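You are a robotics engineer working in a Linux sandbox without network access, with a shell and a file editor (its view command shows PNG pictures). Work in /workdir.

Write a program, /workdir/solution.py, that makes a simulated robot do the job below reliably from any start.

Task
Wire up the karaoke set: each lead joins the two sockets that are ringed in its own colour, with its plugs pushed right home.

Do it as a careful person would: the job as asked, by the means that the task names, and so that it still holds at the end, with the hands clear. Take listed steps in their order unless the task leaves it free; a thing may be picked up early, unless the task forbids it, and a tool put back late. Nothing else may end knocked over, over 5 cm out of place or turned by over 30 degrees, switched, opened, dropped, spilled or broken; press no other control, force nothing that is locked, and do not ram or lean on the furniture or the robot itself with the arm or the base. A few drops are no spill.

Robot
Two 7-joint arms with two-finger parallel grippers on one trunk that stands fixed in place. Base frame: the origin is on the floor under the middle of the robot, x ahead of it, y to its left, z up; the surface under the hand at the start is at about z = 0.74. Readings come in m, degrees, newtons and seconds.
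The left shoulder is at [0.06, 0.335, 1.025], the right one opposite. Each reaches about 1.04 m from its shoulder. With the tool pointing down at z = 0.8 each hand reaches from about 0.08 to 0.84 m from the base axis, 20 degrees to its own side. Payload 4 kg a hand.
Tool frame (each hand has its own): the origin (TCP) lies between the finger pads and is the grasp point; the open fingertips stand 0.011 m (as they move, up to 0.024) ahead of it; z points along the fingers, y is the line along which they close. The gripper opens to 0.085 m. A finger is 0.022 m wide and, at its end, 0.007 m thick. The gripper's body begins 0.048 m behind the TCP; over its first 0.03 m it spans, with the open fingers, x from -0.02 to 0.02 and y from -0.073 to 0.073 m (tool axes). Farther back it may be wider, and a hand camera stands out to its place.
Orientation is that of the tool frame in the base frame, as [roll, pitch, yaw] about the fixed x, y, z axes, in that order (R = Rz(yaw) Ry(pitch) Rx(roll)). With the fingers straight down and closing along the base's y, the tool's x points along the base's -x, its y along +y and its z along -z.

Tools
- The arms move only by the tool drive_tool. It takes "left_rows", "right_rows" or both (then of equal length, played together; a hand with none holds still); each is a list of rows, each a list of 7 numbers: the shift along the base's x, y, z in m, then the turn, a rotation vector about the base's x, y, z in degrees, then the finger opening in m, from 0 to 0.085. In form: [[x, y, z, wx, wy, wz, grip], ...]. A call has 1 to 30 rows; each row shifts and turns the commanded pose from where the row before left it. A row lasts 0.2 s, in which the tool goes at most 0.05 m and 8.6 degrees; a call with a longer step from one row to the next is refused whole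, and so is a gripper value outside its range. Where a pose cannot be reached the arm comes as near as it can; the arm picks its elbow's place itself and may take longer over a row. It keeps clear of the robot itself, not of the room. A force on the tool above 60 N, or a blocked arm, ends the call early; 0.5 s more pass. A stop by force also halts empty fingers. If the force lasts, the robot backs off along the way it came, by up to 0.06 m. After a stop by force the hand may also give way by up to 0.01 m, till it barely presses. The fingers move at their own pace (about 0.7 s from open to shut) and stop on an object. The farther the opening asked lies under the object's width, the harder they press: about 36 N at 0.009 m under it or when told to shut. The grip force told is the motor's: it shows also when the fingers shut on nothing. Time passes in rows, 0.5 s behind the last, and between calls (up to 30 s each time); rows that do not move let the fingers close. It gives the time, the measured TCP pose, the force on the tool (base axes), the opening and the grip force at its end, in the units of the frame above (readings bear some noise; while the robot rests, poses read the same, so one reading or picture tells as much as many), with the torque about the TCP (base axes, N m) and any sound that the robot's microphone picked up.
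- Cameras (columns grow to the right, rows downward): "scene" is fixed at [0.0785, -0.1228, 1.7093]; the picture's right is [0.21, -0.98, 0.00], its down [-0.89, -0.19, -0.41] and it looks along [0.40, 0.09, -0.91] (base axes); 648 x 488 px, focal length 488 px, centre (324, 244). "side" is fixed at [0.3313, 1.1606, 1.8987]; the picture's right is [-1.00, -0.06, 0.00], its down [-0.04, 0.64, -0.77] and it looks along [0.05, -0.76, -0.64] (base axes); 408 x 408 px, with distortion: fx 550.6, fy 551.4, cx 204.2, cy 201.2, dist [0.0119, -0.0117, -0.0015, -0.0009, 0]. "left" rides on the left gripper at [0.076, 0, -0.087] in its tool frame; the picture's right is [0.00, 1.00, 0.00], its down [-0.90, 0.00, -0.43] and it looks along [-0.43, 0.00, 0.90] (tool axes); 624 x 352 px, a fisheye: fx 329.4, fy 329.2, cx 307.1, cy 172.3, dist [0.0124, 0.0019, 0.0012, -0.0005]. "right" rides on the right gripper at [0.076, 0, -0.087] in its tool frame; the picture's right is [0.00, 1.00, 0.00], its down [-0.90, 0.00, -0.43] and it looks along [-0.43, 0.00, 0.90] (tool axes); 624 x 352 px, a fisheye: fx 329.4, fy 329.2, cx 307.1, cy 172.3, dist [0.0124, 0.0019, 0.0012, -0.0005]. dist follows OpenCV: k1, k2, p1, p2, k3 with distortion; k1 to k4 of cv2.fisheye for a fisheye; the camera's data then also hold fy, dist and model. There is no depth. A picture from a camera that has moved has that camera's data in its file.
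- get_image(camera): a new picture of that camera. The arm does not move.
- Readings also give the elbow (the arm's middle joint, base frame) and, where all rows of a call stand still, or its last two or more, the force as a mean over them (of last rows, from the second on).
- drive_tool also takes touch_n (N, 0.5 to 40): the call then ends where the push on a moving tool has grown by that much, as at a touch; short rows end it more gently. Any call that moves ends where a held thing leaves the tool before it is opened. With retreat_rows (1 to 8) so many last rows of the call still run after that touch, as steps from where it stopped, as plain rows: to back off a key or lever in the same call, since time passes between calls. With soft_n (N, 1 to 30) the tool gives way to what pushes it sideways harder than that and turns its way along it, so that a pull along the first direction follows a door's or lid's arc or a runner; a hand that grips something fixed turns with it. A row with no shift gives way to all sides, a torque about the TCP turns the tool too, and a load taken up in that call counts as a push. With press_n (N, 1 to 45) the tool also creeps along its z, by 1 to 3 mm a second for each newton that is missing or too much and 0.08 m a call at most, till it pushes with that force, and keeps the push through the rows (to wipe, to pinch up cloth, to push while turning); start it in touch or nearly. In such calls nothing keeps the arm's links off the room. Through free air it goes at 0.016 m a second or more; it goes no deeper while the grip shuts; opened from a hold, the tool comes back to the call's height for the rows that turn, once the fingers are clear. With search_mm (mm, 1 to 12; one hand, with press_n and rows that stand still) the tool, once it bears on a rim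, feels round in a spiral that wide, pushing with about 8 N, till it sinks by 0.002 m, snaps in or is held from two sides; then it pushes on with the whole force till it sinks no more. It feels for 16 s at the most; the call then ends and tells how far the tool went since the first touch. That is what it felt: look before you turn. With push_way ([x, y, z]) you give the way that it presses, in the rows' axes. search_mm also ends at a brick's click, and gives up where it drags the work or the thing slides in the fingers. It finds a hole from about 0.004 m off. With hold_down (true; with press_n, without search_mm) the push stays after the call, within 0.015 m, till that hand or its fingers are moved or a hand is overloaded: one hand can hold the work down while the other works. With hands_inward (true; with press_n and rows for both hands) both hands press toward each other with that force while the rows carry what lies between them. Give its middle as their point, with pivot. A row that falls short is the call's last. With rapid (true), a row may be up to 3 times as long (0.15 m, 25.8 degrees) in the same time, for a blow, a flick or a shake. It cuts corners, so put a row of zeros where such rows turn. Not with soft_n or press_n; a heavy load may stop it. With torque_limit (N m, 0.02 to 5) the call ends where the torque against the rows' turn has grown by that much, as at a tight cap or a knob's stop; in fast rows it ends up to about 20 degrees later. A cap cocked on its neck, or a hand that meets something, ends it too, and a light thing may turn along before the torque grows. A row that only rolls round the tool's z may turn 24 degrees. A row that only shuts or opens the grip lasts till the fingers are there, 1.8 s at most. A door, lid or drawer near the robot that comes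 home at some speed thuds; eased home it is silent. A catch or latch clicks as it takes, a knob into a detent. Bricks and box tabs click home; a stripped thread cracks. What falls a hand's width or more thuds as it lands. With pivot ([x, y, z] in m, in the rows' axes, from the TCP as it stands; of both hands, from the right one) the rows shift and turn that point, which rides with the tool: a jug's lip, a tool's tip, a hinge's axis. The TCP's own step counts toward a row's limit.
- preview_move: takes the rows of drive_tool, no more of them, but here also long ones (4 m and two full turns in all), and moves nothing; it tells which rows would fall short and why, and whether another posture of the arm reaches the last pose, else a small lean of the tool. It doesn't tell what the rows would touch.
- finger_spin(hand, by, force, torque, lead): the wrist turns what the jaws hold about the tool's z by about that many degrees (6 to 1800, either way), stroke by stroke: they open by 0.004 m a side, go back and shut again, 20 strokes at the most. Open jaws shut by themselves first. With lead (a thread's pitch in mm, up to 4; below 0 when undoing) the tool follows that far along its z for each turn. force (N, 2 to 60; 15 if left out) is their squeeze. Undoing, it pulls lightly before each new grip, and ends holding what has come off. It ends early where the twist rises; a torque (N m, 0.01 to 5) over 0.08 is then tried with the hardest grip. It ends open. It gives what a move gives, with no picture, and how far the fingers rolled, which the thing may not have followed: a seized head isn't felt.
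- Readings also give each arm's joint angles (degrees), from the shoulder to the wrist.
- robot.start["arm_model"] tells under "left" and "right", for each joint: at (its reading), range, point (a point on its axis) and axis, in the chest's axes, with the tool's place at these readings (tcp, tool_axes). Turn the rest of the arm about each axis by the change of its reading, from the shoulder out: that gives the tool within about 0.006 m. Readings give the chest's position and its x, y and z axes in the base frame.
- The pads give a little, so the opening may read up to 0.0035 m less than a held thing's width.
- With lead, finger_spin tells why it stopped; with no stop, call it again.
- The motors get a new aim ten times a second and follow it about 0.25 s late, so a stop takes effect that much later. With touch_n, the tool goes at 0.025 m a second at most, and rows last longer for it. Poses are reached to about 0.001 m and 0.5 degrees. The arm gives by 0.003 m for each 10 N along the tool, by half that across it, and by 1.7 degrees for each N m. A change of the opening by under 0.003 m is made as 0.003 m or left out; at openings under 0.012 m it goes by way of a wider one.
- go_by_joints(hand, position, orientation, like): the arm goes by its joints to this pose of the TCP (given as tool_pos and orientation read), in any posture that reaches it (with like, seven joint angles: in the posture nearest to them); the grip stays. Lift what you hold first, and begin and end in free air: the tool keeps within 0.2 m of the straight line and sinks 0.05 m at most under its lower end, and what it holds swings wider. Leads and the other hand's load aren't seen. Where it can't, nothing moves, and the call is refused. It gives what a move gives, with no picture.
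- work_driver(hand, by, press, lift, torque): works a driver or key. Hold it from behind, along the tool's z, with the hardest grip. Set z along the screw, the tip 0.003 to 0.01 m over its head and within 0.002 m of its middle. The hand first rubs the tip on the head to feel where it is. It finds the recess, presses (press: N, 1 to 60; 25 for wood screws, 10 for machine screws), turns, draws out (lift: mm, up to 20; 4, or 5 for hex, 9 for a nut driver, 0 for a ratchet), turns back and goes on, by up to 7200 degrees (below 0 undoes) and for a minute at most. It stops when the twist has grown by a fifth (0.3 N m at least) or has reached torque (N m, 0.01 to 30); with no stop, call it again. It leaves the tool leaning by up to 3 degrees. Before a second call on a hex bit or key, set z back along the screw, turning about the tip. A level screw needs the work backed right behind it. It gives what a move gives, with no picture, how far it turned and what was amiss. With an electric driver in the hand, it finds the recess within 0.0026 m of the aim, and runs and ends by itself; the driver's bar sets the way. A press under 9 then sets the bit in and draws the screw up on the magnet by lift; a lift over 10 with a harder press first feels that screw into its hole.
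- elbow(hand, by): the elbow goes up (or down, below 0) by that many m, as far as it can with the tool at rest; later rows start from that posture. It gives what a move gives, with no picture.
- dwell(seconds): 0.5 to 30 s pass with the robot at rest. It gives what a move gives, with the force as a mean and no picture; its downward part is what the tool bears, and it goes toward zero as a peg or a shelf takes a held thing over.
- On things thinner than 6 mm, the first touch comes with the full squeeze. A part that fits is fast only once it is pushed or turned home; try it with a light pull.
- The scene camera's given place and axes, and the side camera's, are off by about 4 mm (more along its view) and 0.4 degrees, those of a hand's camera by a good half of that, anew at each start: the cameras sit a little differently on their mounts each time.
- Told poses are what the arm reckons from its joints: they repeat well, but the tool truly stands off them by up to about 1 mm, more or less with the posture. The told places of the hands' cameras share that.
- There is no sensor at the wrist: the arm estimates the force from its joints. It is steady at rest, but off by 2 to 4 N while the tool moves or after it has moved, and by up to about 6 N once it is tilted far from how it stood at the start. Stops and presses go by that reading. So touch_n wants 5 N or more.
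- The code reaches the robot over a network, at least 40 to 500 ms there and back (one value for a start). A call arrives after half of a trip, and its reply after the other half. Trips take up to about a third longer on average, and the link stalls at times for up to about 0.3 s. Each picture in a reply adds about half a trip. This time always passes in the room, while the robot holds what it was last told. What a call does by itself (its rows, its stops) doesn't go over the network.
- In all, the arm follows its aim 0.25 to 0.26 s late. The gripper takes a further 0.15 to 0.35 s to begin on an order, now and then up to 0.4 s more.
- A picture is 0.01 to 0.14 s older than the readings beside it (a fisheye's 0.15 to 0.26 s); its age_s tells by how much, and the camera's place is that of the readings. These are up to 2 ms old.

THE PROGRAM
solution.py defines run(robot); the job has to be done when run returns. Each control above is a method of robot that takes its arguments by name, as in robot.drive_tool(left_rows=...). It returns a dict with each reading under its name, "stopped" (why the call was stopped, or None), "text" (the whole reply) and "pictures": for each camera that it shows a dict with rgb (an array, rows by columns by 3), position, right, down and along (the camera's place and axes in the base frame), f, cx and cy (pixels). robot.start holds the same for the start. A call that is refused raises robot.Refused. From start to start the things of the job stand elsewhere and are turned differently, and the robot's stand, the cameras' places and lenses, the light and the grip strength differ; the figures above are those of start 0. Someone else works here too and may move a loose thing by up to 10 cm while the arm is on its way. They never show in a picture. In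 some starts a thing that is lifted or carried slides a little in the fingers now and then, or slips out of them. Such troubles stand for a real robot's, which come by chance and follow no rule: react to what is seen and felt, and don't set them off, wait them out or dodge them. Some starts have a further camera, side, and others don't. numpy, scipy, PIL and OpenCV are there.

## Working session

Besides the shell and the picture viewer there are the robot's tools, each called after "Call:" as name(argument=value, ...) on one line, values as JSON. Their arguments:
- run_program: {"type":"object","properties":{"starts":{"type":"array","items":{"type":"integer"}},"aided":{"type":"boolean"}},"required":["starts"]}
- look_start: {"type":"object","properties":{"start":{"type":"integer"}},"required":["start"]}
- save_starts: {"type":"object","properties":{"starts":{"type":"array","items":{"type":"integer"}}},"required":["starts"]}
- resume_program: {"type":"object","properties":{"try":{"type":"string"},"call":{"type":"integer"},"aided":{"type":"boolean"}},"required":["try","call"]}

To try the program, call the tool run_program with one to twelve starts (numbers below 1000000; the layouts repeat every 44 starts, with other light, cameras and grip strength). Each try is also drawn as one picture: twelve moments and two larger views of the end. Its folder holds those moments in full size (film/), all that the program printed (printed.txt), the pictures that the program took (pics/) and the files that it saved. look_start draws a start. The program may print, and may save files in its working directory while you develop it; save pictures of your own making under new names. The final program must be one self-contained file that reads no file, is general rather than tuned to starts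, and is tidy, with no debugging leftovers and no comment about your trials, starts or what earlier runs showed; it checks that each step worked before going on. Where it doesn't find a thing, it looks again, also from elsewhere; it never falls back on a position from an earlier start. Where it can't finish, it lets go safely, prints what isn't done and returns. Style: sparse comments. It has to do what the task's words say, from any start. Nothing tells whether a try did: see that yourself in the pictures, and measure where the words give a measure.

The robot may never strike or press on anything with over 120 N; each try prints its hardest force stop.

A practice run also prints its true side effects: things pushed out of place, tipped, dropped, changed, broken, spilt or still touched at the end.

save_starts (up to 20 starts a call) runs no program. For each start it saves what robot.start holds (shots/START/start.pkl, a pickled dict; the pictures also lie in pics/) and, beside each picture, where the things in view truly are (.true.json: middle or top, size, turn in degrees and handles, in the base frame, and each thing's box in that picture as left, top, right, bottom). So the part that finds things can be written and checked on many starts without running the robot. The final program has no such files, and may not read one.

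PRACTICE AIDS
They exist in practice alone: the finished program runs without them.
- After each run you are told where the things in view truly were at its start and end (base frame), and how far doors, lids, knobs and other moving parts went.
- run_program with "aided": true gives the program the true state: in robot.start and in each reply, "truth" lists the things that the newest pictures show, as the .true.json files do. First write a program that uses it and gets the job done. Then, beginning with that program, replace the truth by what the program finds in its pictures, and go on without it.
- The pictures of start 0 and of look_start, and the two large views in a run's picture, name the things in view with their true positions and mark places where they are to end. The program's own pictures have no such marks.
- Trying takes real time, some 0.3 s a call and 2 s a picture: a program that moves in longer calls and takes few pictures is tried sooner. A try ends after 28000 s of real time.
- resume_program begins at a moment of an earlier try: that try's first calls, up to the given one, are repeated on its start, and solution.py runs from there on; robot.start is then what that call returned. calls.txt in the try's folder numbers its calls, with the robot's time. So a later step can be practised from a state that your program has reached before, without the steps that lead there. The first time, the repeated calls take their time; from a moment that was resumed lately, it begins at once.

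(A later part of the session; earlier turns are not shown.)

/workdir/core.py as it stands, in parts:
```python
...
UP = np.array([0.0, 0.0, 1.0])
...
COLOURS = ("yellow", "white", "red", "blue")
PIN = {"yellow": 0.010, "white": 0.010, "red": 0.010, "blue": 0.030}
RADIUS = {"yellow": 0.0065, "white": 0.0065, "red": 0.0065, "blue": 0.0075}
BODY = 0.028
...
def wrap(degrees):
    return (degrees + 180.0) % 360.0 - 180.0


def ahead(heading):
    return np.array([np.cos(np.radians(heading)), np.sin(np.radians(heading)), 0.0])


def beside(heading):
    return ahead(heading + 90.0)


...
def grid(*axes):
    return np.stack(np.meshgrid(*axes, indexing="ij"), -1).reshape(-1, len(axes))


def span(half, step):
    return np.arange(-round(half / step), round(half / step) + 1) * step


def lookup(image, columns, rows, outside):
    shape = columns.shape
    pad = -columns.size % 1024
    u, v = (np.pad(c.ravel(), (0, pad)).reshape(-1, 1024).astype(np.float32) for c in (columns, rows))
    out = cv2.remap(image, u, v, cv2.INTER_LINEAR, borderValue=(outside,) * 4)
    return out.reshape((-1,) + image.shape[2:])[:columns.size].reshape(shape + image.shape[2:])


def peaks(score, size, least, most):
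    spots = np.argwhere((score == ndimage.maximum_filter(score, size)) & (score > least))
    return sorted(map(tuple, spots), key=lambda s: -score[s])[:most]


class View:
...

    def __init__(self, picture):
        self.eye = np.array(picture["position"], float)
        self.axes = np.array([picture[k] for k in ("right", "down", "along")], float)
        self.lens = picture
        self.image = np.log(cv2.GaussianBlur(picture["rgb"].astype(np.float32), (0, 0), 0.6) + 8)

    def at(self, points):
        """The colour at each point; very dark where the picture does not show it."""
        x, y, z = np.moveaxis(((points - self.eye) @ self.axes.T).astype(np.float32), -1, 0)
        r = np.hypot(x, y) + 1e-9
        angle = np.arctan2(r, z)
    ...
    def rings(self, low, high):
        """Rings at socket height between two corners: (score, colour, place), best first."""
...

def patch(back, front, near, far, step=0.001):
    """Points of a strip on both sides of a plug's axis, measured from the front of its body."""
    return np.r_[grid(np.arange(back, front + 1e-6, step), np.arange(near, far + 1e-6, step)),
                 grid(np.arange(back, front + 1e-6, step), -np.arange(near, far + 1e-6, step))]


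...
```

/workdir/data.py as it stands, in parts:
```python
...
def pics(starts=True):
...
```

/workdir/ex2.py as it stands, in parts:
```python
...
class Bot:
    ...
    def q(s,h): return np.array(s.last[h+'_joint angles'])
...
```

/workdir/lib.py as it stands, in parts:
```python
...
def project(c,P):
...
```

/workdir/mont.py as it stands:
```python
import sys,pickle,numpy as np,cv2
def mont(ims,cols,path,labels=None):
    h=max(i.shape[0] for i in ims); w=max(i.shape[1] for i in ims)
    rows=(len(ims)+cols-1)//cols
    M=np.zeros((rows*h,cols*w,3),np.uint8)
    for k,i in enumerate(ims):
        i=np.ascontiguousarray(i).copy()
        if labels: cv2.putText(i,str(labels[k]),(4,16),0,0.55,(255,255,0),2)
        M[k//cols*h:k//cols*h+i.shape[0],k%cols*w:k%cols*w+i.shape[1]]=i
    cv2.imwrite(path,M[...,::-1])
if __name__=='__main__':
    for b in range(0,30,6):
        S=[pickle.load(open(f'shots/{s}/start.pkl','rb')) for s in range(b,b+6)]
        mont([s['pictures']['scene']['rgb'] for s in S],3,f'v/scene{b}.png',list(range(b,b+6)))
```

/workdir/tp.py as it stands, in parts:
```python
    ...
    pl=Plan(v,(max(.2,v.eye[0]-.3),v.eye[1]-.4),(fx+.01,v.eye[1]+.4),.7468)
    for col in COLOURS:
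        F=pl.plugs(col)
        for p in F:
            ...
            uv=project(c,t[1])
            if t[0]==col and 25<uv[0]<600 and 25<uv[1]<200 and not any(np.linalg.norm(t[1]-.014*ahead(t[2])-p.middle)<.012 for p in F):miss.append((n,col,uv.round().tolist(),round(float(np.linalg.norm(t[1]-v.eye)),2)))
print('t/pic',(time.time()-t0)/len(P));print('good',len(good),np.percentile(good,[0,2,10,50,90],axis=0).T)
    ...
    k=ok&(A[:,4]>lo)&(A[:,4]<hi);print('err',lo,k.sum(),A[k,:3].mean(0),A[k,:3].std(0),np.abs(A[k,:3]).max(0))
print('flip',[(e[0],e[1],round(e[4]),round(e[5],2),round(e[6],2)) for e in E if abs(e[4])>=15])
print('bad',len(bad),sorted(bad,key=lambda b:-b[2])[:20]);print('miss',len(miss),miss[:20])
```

View /workdir/v/a.png

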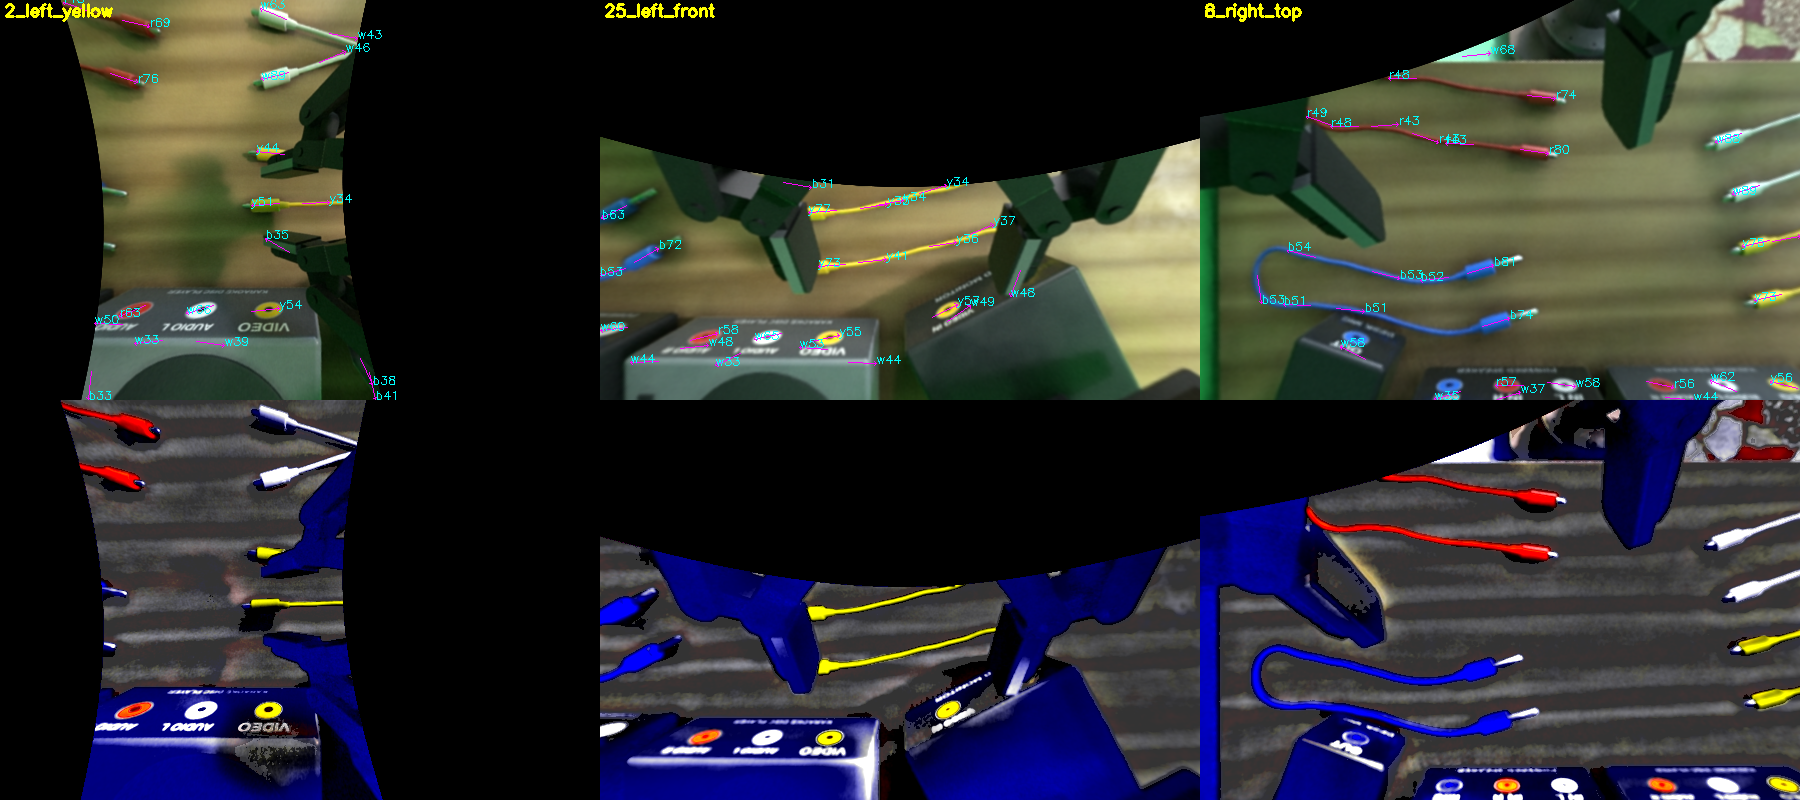

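```bash
cd /workdir; python - <<'E'
s=open('src/c_see.py').read()
s=s.replace('''    def __init__(self, picture):
''','''    def __init__(self, picture, open_hand=True):
''')
s=s.replace('''0.6) + 8)
''','''0.6) + 8)
        if open_hand:
            rows, columns = np.indices(self.image.shape[:2])
            u, v = np.abs(columns - picture["cx"]) / picture["f"], (rows - picture["cy"]) / picture["f"]
            self.image[(u > 0.28) & (v > np.clip(u - 0.35, 0.1, 0.3))] = 0.0
''')
a=s.index('def patch(')
s=s[:a]+'''def strip(back, front, near, far, step=0.0015):
    """Points to the left of a plug's axis, measured from the middle of its body."""
    return grid(np.linspace(back, front, int((front - back) / step) + 2), np.linspace(near, far, int((far - near) / step) + 2))


def both(points):
    return np.r_[points, points * [1, -1]]


class Plug:
    """A plug seen from above: the middle of its body and the way its pin points."""

    def __init__(self, colour, middle, heading, score):
        self.colour, self.middle, self.heading, self.score = colour, middle, wrap(heading), score
        self.front = middle + BODY / 2 * ahead(heading)
        self.pose = np.r_[middle[:2], heading]


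class Plan:
    """One level of a view, seen from above: how strongly each lead's colour stands out from the table."""

    def __init__(self, view, low, high, z, step=0.001):
        self.view, self.low, self.z, self.step = view, np.array(low[:2]), z, step
        xs, ys = np.arange(low[0], high[0], step), np.arange(low[1], high[1], step)
        seen = view.at(grid(xs, ys, [z])).reshape(len(xs), len(ys), 3)
        shown = cv2.erode((seen[..., 0] > 2.0).astype(np.float32), np.ones((3, 3)))
        warmth, green = (seen[..., 0] + seen[..., 1]) / 2 - seen[..., 2], seen[..., 1] - seen[..., 0]
        wood = (warmth > 0.15) & (np.abs(green) < 0.3) & (seen[..., 1] > 3.5)
        table = np.median(seen[wood], 0) if wood.any() else np.full(3, 4.4)
        for blur, slack in ((0.03, 1.8), (0.015, 1.2)):
            d = seen - table
            wood = ((np.abs(d[..., 1] + 0.1 * slack) < 0.35 * slack) & (np.abs(d[..., 0] - d[..., 1]) < 0.15 * slack)
                    & (np.abs(d[..., 2] - d[..., 1]) < 0.15 * slack)).astype(np.float32)
            size = (int(blur / step) * 2 + 1,) * 2
            share, total = (cv2.blur(cv2.blur(m, size), size) for m in (wood, d * wood[..., None]))
            table = table + total / (share[..., None] + 0.02)
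        r, g, b = np.moveaxis(np.exp(seen - table).astype(np.float32), -1, 0)
        warm = (r + g) / 2
        maps = (np.minimum(warm - b, 1.5 * r - 0.6) / 0.8, np.minimum(b - warm + 0.4 * np.maximum(g - 1.1, 0), 2 * r - 1.2),
                (r - g) / 0.7, (b - 2 * r) / 2.0)
        self.maps = {colour: np.clip(m, 0, 1.5) * shown for colour, m in zip(COLOURS, maps)}
        self.maps.update(wood=wood, shown=shown)

    def read(self, name, poses, points):
        """The map at the points of each pose (x, y, heading)."""
        poses = np.atleast_2d(poses)
        c, s = np.cos(np.radians(poses[:, 2:])), np.sin(np.radians(poses[:, 2:]))
        x = poses[:, :1] + c * points[:, 0] - s * points[:, 1]
        y = poses[:, 1:2] + s * points[:, 0] + c * points[:, 1]
        return lookup(self.maps[name], (y - self.low[1]) / self.step, (x - self.low[0]) / self.step, 0.0)

    def plug_fit(self, colour, poses, level):
        def mean(points):
            return np.clip(self.read(colour, poses, points) / level * 1.6 - 0.2, 0, 1).mean(1)

        r, end, pin = RADIUS[colour], BODY / 2, PIN[colour]
        side, flank = strip(-end + 0.001, end - 0.001, 0.003, r - 0.001), strip(-end, end, r + 0.0015, r + 0.004)
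        left, right = mean(side), mean(side * [1, -1])
        body = 0.35 * np.minimum(left, right) + 0.2 * (left + right) + 0.25 * mean(both(strip(-end, end, 0.0005, 0.002)))
        around = 0.7 * mean(both(flank)) + 0.25 * mean(both(strip(end + 0.001, end + 0.005, 0.0035, r)))
        around += 0.15 * mean(both(strip(-end - 0.01, -end - 0.002, 0.005, r + 0.001)))
        cable = mean(both(strip(-end - 0.02, -end - 0.002, 0.0005, 0.0012)))
        beyond = mean(both(strip(end + (pin + 0.002 if colour == "white" else 0.003), end + 0.022, 0.0005, 0.0015)))
        return body * (0.7 + 0.3 * cable) - around - 0.25 * beyond

    def refine(self, colour, pose, level):
        for steps in (grid(span(0.005, 0.001), span(0.002, 0.001), span(10, 2.5)),
                      grid(span(0.0016, 0.0004), span(0.0009, 0.0003), span(4, 1.0))):
            poses = pose + np.c_[steps[:, :2] @ [ahead(pose[2])[:2], beside(pose[2])[:2]], steps[:, 2]]
            fit = self.plug_fit(colour, poses, level)
            weight = np.maximum(fit - fit.max() + 0.02, 0)
            pose = weight @ poses / weight.sum()
        return Plug(colour, np.r_[pose[:2], self.z], pose[2], float(fit.max()))

    def plugs(self, colour):
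        """The plugs of that colour that show in full, best first."""
        blob = cv2.morphologyEx(cv2.GaussianBlur(self.maps[colour], (0, 0), 0.001 / self.step), cv2.MORPH_OPEN,
                                cv2.getStructuringElement(cv2.MORPH_ELLIPSE, (int(0.007 / self.step) | 1,) * 2))
        blob = cv2.GaussianBlur(blob, (0, 0), 0.005 / self.step)
        found = []
        for spot in peaks(blob, int(0.02 / self.step), 0.12, 16):
            pose = np.r_[self.low + self.step * np.array(spot), 0.0]
            level = max(0.45, float(np.percentile(self.read(colour, pose, both(strip(-0.005, 0.005, 0, 0.005))), 65)))
            steps = grid(span(0.008, 0.004), span(175, 7))
            poses = pose + np.c_[steps[:, :1] * np.c_[np.cos(np.radians(steps[:, 1])), np.sin(np.radians(steps[:, 1]))], steps[:, 1]]
            fit = self.plug_fit(colour, poses, level)
            if fit.max() > 0.25:
                pose = poses[fit.argmax()]
                plug = max((self.refine(colour, pose + [0, 0, flip], level) for flip in (0, 180)), key=lambda p: p.score)
                if self.read("shown", plug.pose, both(strip(-0.024, 0.018, 0, 0.008, 0.003))).min() > 0.5:
                    plug.wood = float(self.read("wood", plug.pose, both(strip(-0.025, 0.025, 0.011, 0.02, 0.003))).mean())
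                    plug.level = level
                    found.append(plug)
        found.sort(key=lambda p: -p.score)
        return [p for k, p in enumerate(found)
                if p.score > 0.35 and all(np.linalg.norm(p.middle - q.middle) > 0.011 for q in found[:k])]
'''
open('src/c_see.py','w').write(s)
s=open('tp.py').read()
s=s.replace("F=pl.plugs(col)","F=[p for p in pl.plugs(col) if np.linalg.norm((p.middle-v.eye)[:2])<1.0*v.eye[2]-.74 and p.middle[0]<fx-.005 and not any((p.middle-t[1])@ahead(t[2])>-.005 and abs((p.middle-t[1])@beside(t[2]))<.11 for t in data.rings(T))]")
s=s.replace("if t[0]==col and 25","if t[0]==col and np.linalg.norm((t[1]-v.eye)[:2])<v.eye[2]-.76 and 25").replace("round(e[6],2)","round(float(e[6]),2)")
open('tp.py','w').write(s)
E
cat src/a_geom.py src/b_arm.py src/c_see.py > core.py; python tp.py
```

```text
t/pic 0.3602164942642738
good 190 [[0.54 0.59 0.66 0.81 0.92]
 [0.67 0.76 0.85 1.   1.  ]]
err 0 40 [0.97 0.62 0.55] [1.76 2.13 1.43] [4.1  5.31 3.32]
err 0.25 105 [0.21 0.62 0.11] [2.45 2.13 1.29] [7.17 5.38 3.82]
err 0.42 41 [ 0.33 -0.54 -0.24] [2.68 1.94 1.41] [6.11 4.93 3.4 ]
flip [('2_left_top', 'white', 179, 0.86, 0.36), ('2_left_top', 'white', 177, 0.74, 0.38), ('2_right_top', 'white', 179, 0.79, 0.44), ('2_right_top', 'white', 175, 0.61, 0.45)]
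bad 133 [('20_left_obl', 'yellow', 0.86, 0.98, [0.56, 0.01]), ('13_right_blue', 'yellow', 0.84, 0.86, [0.33, -0.09]), ('12_right_top', 'yellow', 0.83, 1.0, [0.48, -0.23]), ('12_right_top', 'yellow', 0.78, 1.0, [0.53, -0.21]), ('20_left_top', 'yellow', 0.76, 1.0, [0.5, 0.0]), ('20_left_white', 'yellow', 0.76, 1.0, [0.56, 0.01]), ('8_left_top', 'yellow', 0.76, 1.0, [0.5, -0.2]), ('20_left_top', 'yellow', 0.74, 1.0, [0.56, 0.01]), ('20_left_white', 'yellow', 0.74, 0.96, [0.5, -0.0]), ('25_left_top', 'yellow', 0.74, 1.0, [0.47, -0.11]), ('10_left_top', 'yellow', 0.73, 1.0, [0.5, -0.19]), ('10_left_top', 'yellow', 0.72, 1.0, [0.45, -0.22]), ('12_left_top', 'yellow', 0.71, 0.97, [0.48, -0.23]), ('25_left_white', 'yellow', 0.71, 1.0, [0.41, -0.11]), ('12_left_top', 'yellow', 0.68, 1.0, [0.53, -0.21]), ('26_left_top', 'yellow', 0.68, 0.8, [0.48, -0.02]), ('20_left_yellow', 'yellow', 0.67, 0.92, [0.5, -0.0]), ('10_right_top', 'yellow', 0.65, 1.0, [0.45, -0.22]), ('10_right_top', 'yellow', 0.65, 1.0, [0.49, -0.19]), ('8_left_top', 'yellow', 0.64, 1.0, [0.45, -0.19])]
miss 23 [('10_left_yellow', 'yellow', [403.0, 188.0], 0.2), ('12_left_yellow', 'yellow', [398.0, 188.0], 0.19), ('12_left_white', 'white', [401.0, 191.0], 0.19), ('13_left_white', 'white', [401.0, 189.0], 0.19), ('13_right_blue', 'yellow', [286.0, 30.0], 0.25), ('13_right_blue', 'red', [137.0, 194.0], 0.22), ('13_right_blue', 'blue', [213.0, 188.0], 0.2), ('13_right_red', 'red', [214.0, 187.0], 0.2), ('13_right_red', 'blue', [396.0, 178.0], 0.2), ('13_right_red', 'blue', [478.0, 175.0], 0.22), ('20_left_yellow', 'yellow', [389.0, 197.0], 0.19), ('20_left_white', 'white', [402.0, 192.0], 0.19), ('25_left_white', 'yellow', [120.0, 194.0], 0.22), ('25_left_white', 'white', [400.0, 189.0], 0.19), ('26_left_top', 'red', [393.0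, 197.0], 0.37), ('26_left_obl', 'blue', [445.0, 193.0], 0.33), ('26_left_yellow', 'yellow', [401.0, 189.0], 0.19), ('26_left_white', 'white', [402.0, 185.0], 0.19), ('26_right_red', 'red', [213.0, 189.0], 0.2), ('8_left_white', 'yellow', [218.0, 174.0], 0.2)]
```

```bash
cd /workdir; sed -i 's|maps = (np.minimum(warm - b, 1.5 \* r - 0.6) / 0.8,|maps = (np.minimum(np.minimum(r, g) - b, 1.5 * r - 0.6) / 0.75,|' src/c_see.py; cat src/a_geom.py src/b_arm.py src/c_see.py > core.py; sed -i 's/25<uv\[1\]<200/35<uv[1]<165/' tp.py; python tp.py
```

```text
t/pic 0.3348428586433674
good 190 [[0.54 0.59 0.66 0.8  0.91]
 [0.67 0.76 0.85 1.   1.  ]]
err 0 40 [0.95 0.59 0.51] [1.75 2.12 1.42] [4.1  5.31 3.32]
err 0.25 105 [0.17 0.56 0.04] [2.47 2.1  1.34] [7.17 4.68 3.82]
err 0.42 41 [ 0.23 -0.62 -0.34] [2.73 1.92 1.43] [6.11 4.93 3.4 ]
flip [('2_left_top', 'white', 179, 0.86, 0.36), ('2_left_top', 'white', 177, 0.74, 0.38), ('2_right_top', 'white', 179, 0.79, 0.44), ('2_right_top', 'white', 175, 0.61, 0.45)]
bad 104 [('10_right_top', 'red', 0.61, 0.84, [0.4, 0.04]), ('12_right_top', 'white', 0.6, 0.82, [0.62, -0.15]), ('8_right_top', 'red', 0.6, 0.79, [0.4, 0.04]), ('8_right_front', 'white', 0.6, 0.86, [0.66, -0.27]), ('10_right_top', 'red', 0.58, 0.69, [0.4, -0.01]), ('20_right_top', 'white', 0.57, 0.67, [0.58, -0.16]), ('25_right_top', 'red', 0.56, 0.77, [0.35, 0.09]), ('12_left_top', 'white', 0.55, 1.0, [0.59, -0.22]), ('2_right_top', 'white', 0.55, 0.82, [0.45, -0.14]), ('20_right_top', 'white', 0.55, 0.65, [0.53, -0.13]), ('8_right_top', 'red', 0.55, 0.64, [0.4, -0.01]), ('12_right_top', 'red', 0.54, 0.93, [0.35, 0.09]), ('26_right_top', 'white', 0.53, 0.83, [0.57, -0.15]), ('13_right_red', 'white', 0.52, 0.66, [0.3, -0.01]), ('13_right_red', 'white', 0.52, 0.43, [0.31, -0.07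]), ('20_right_top', 'red', 0.52, 0.95, [0.35, 0.09]), ('26_right_top', 'red', 0.52, 0.95, [0.35, 0.09]), ('26_right_obl', 'white', 0.52, 0.85, [0.57, -0.15]), ('10_left_top', 'red', 0.51, 0.85, [0.6, -0.34]), ('25_right_top', 'red', 0.51, 0.61, [0.35, 0.04])]
miss 0 []
```

```bash
cd /workdir; python - <<'E'
s=open('src/c_see.py').read()
s=s.replace('''    def plugs(self, colour):
        """The plugs of that colour that show in full, best first."""
''','''    def edge(self, axis, share):
        """Where the wood begins along x or y, if the view shows that."""
        shown, wood = self.maps["shown"].sum(1 - axis), (self.maps["wood"] * self.maps["shown"]).sum(1 - axis)
        k = int(np.cumsum(wood - share * shown).argmin())
        return self.low[axis] + k * self.step if shown[:k].sum() * self.step ** 2 > 0.001 else None

    def plugs(self):
        """The plugs that show in full, best first."""
        found = sorted((p for colour in COLOURS for p in self.candidates(colour)), key=lambda p: -p.score)
        return [p for k, p in enumerate(found) if not any(q.covers(p.middle) for q in found[:k])]

    def candidates(self, colour):
''')
a=s.index('                if self.read("shown", plug.pose')
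s=s[:a]+'''                shown = self.read("shown", plug.pose, both(strip(-0.024, 0.018, 0, 0.008, 0.003))).min()
                if plug.score > 0.4 and shown > 0.5:
                    found.append(plug)
        return found
'''
s=s.replace('''        self.pose = np.r_[middle[:2], heading]
''','''        self.pose = np.r_[middle[:2], heading]

    def covers(self, point):
        along, across = (point - self.middle) @ ahead(self.heading), (point - self.middle) @ beside(self.heading)
        return -0.03 < along < BODY / 2 + PIN[self.colour] and abs(across) < 0.008
''')
open('src/c_see.py','w').write(s)
s=open('tp.py').read()
s=s.replace("for p in pl.plugs(col) if","for p in ALL if p.colour==col and p.middle[0]>fx-.31 and").replace("    for col in COLOURS:","    ALL=pl.plugs()\n    if n.endswith('top'):\n        yp=[t['centre'][1] for t in T if t['name']=='disc player'][0];e0=pl.edge(0,.65);e1=Plan(v,(fx-.28,-.7),(fx-.06,0),.74,.002).edge(1,.3);print(n,e0 and round(e0-fx,3),e1 and round(e1-yp,3),round(min(t[1][0] for t in TP)-fx,3),end='; ')\n    for col in COLOURS:").replace("p.wood","0")
open('tp.py','w').write(s)
E
cat src/a_geom.py src/b_arm.py src/c_see.py > core.py;python tp.py
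```

```text
10_left_top -0.301 -0.478 -0.264; 10_right_top -0.307 -0.488 -0.264; 12_left_top -0.304 -0.48 -0.184; 12_right_top -0.304 -0.488 -0.184; 13_left_top -0.303 -0.482 -0.281; 13_right_top -0.302 -0.486 -0.281; 2_left_top -0.302 -0.476 -0.27; 2_right_top -0.306 -0.476 -0.27; 20_left_top -0.302 -0.474 -0.276; 20_right_top -0.304 -0.484 -0.276; 25_left_top -0.301 -0.474 -0.25; 25_right_top -0.302 -0.488 -0.25; 26_left_top -0.308 -0.484 -0.234; 26_right_top -0.308 -0.486 -0.234; 8_left_top -0.302 -0.48 -0.267; 8_right_top -0.307 -0.484 -0.267; t/pic 0.34473449608375284
good 190 [[0.54 0.59 0.66 0.8  0.91]
 [0.   0.   0.   0.   0.  ]]
err 0 40 [0.95 0.59 0.51] [1.75 2.12 1.42] [4.1  5.31 3.32]
err 0.25 105 [0.17 0.56 0.04] [2.47 2.1  1.34] [7.17 4.68 3.82]
err 0.42 41 [ 0.23 -0.62 -0.34] [2.73 1.92 1.43] [6.11 4.93 3.4 ]
flip [('2_left_top', 'white', 179, 0.86, 0.36), ('2_left_top', 'white', 177, 0.74, 0.38), ('2_right_top', 'white', 179, 0.79, 0.44), ('2_right_top', 'white', 175, 0.61, 0.45)]
bad 28 [('25_right_top', 'red', 0.56, 0, [0.35, 0.09]), ('12_left_top', 'white', 0.55, 0, [0.59, -0.22]), ('13_right_red', 'white', 0.52, 0, [0.3, -0.01]), ('20_right_top', 'red', 0.52, 0, [0.35, 0.09]), ('10_left_top', 'red', 0.51, 0, [0.6, -0.34]), ('20_left_obl', 'white', 0.49, 0, [0.59, -0.17]), ('26_left_top', 'red', 0.48, 0, [0.43, -0.27]), ('13_left_top', 'red', 0.47, 0, [0.4, -0.34]), ('20_left_top', 'red', 0.45, 0, [0.56, -0.25]), ('26_right_red', 'white', 0.45, 0, [0.35, 0.05]), ('13_left_top', 'yellow', 0.44, 0, [0.51, 0.3]), ('13_left_top', 'red', 0.44, 0, [0.37, -0.33]), ('20_left_top', 'white', 0.44, 0, [0.58, -0.18]), ('20_left_obl', 'red', 0.44, 0, [0.59, -0.17]), ('20_right_top', 'red', 0.44, 0, [0.59, -0.18]), ('26_left_obl', 'white', 0.44, 0, [0.58, -0.16]),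 ('10_right_top', 'white', 0.43, 0, [0.63, -0.52]), ('12_right_top', 'red', 0.43, 0, [0.6, -0.37]), ('20_left_top', 'red', 0.43, 0, [0.53, -0.16]), ('13_left_top', 'white', 0.42, 0, [0.53, -0.29])]
miss 0 []
```

```bash
cd /workdir; python -c "
import pickle,glob
for d in ('003','004','005','008'):
    try: L=pickle.load(open(f'runs/{d}_start0/log.pkl','rb'));print(d,[(l[0],l[1]) for l in L])
    except Exception as e: print(d,e)
"
cat > st.py <<'E'
from core import *
import data,pickle,itertools
from lib import project
from mont import mont
B={'small screen':[(0,.15,.075,0,.074),(.06,.11,.0925,.085,.225)],'powered speaker':[(-.004,.15,.0825,0,.25)],'desk microphone':[(0,.15,.04,0,.074),(.08,.13,.012,.07,.2),(.03,.10,.03,.19,.275)]}
I=[];N=[]
P=[(n,c,T) for n,c,T in data.pics() if n in('s13_left','s13_right','s7_left','25_left_obl','25_right_obl','2_left_top')]
S=pickle.load(open('shots/0/start.pkl','rb'));T0=[T for n,c,T in data.pics() if n=='s0_left'][0]
c=dict(S['pictures']['side']);P.append(('side',c,T0))
for n,c,T in P:
    k=2 if n=='side' else 1
    im=np.clip(cv2.resize(c['rgb'],None,fx=k,fy=k,interpolation=cv2.INTER_CUBIC)*1.6,0,255).astype(np.uint8)
    for t in T:
        for a,b,w,z0,z1 in B.get(t['name'],[]):
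            h=t['yaw']+90;o=np.r_[t['centre'][:2],.74]-.075*ahead(h)
            C=np.array([o+x*ahead(h)+y*beside(h)+z*UP for x in(a,b) for y in(-w,w) for z in(z0,z1)])
            for i,j in itertools.combinations(range(8),2):
                if bin(i^j).count('1')==1: cv2.polylines(im,[(project(c,np.linspace(C[i],C[j],8))*k).astype(np.int32)],False,(255,0,255),1)
    I.append(im if k==1 else im[150:502,:624]);N.append(n)
L=pickle.load(open('runs/004_start0/log.pkl','rb'))
for l in [l for l in L if l[1]=='left'][1:3]: I.append(l[2]['rgb']);N.append(l[0])
mont(I,3,'v/a.png',N)
E
python st.py
```

```text
003 [('l0', 'left'), ('l1', 'left'), ('l2', 'left'), ('l3', 'left'), ('l4', 'left'), ('l5', 'left'), ('l6', 'left'), ('r0', 'right'), ('r1', 'right'), ('s', 'scene'), ('s', 'side'), ('r2', 'right'), ('r3', 'right'), ('r4', 'right'), ('r5', 'right'), ('r6', 'right')]
004 [('open', 'left'), ('shut', 'left'), ('up', 'left'), ('pre', 'left'), ('side0', 'right'), ('side1', 'right'), ('side2', 'right'), ('near', 'left'), ('near_s', 'right'), ('in3', 'left'), ('ins3', 'right'), ('in7', 'left'), ('ins7', 'right'), ('in11', 'left'), ('ins11', 'right'), ('rel', 'left'), ('rels', 'right')]
005 [('p0', 'left'), ('p1', 'left'), ('p2', 'left'), ('p3', 'left'), ('p4', 'left'), ('p5', 'left'), ('p6', 'left'), ('p7', 'left'), ('p8', 'left'), ('p9', 'left'), ('rel', 'left'), ('rels', 'right'), ('back', 'left'), ('backs', 'right')]
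008 [('p0', 'left'), ('p1', 'left'), ('p2', 'left'), ('p3', 'left'), ('p4', 'left'), ('p5', 'left'), ('p6', 'left'), ('p7', 'left'), ('p8', 'left'), ('p9', 'left'), ('p10', 'left'), ('p11', 'left'), ('rel', 'left'), ('backs', 'right')]
```

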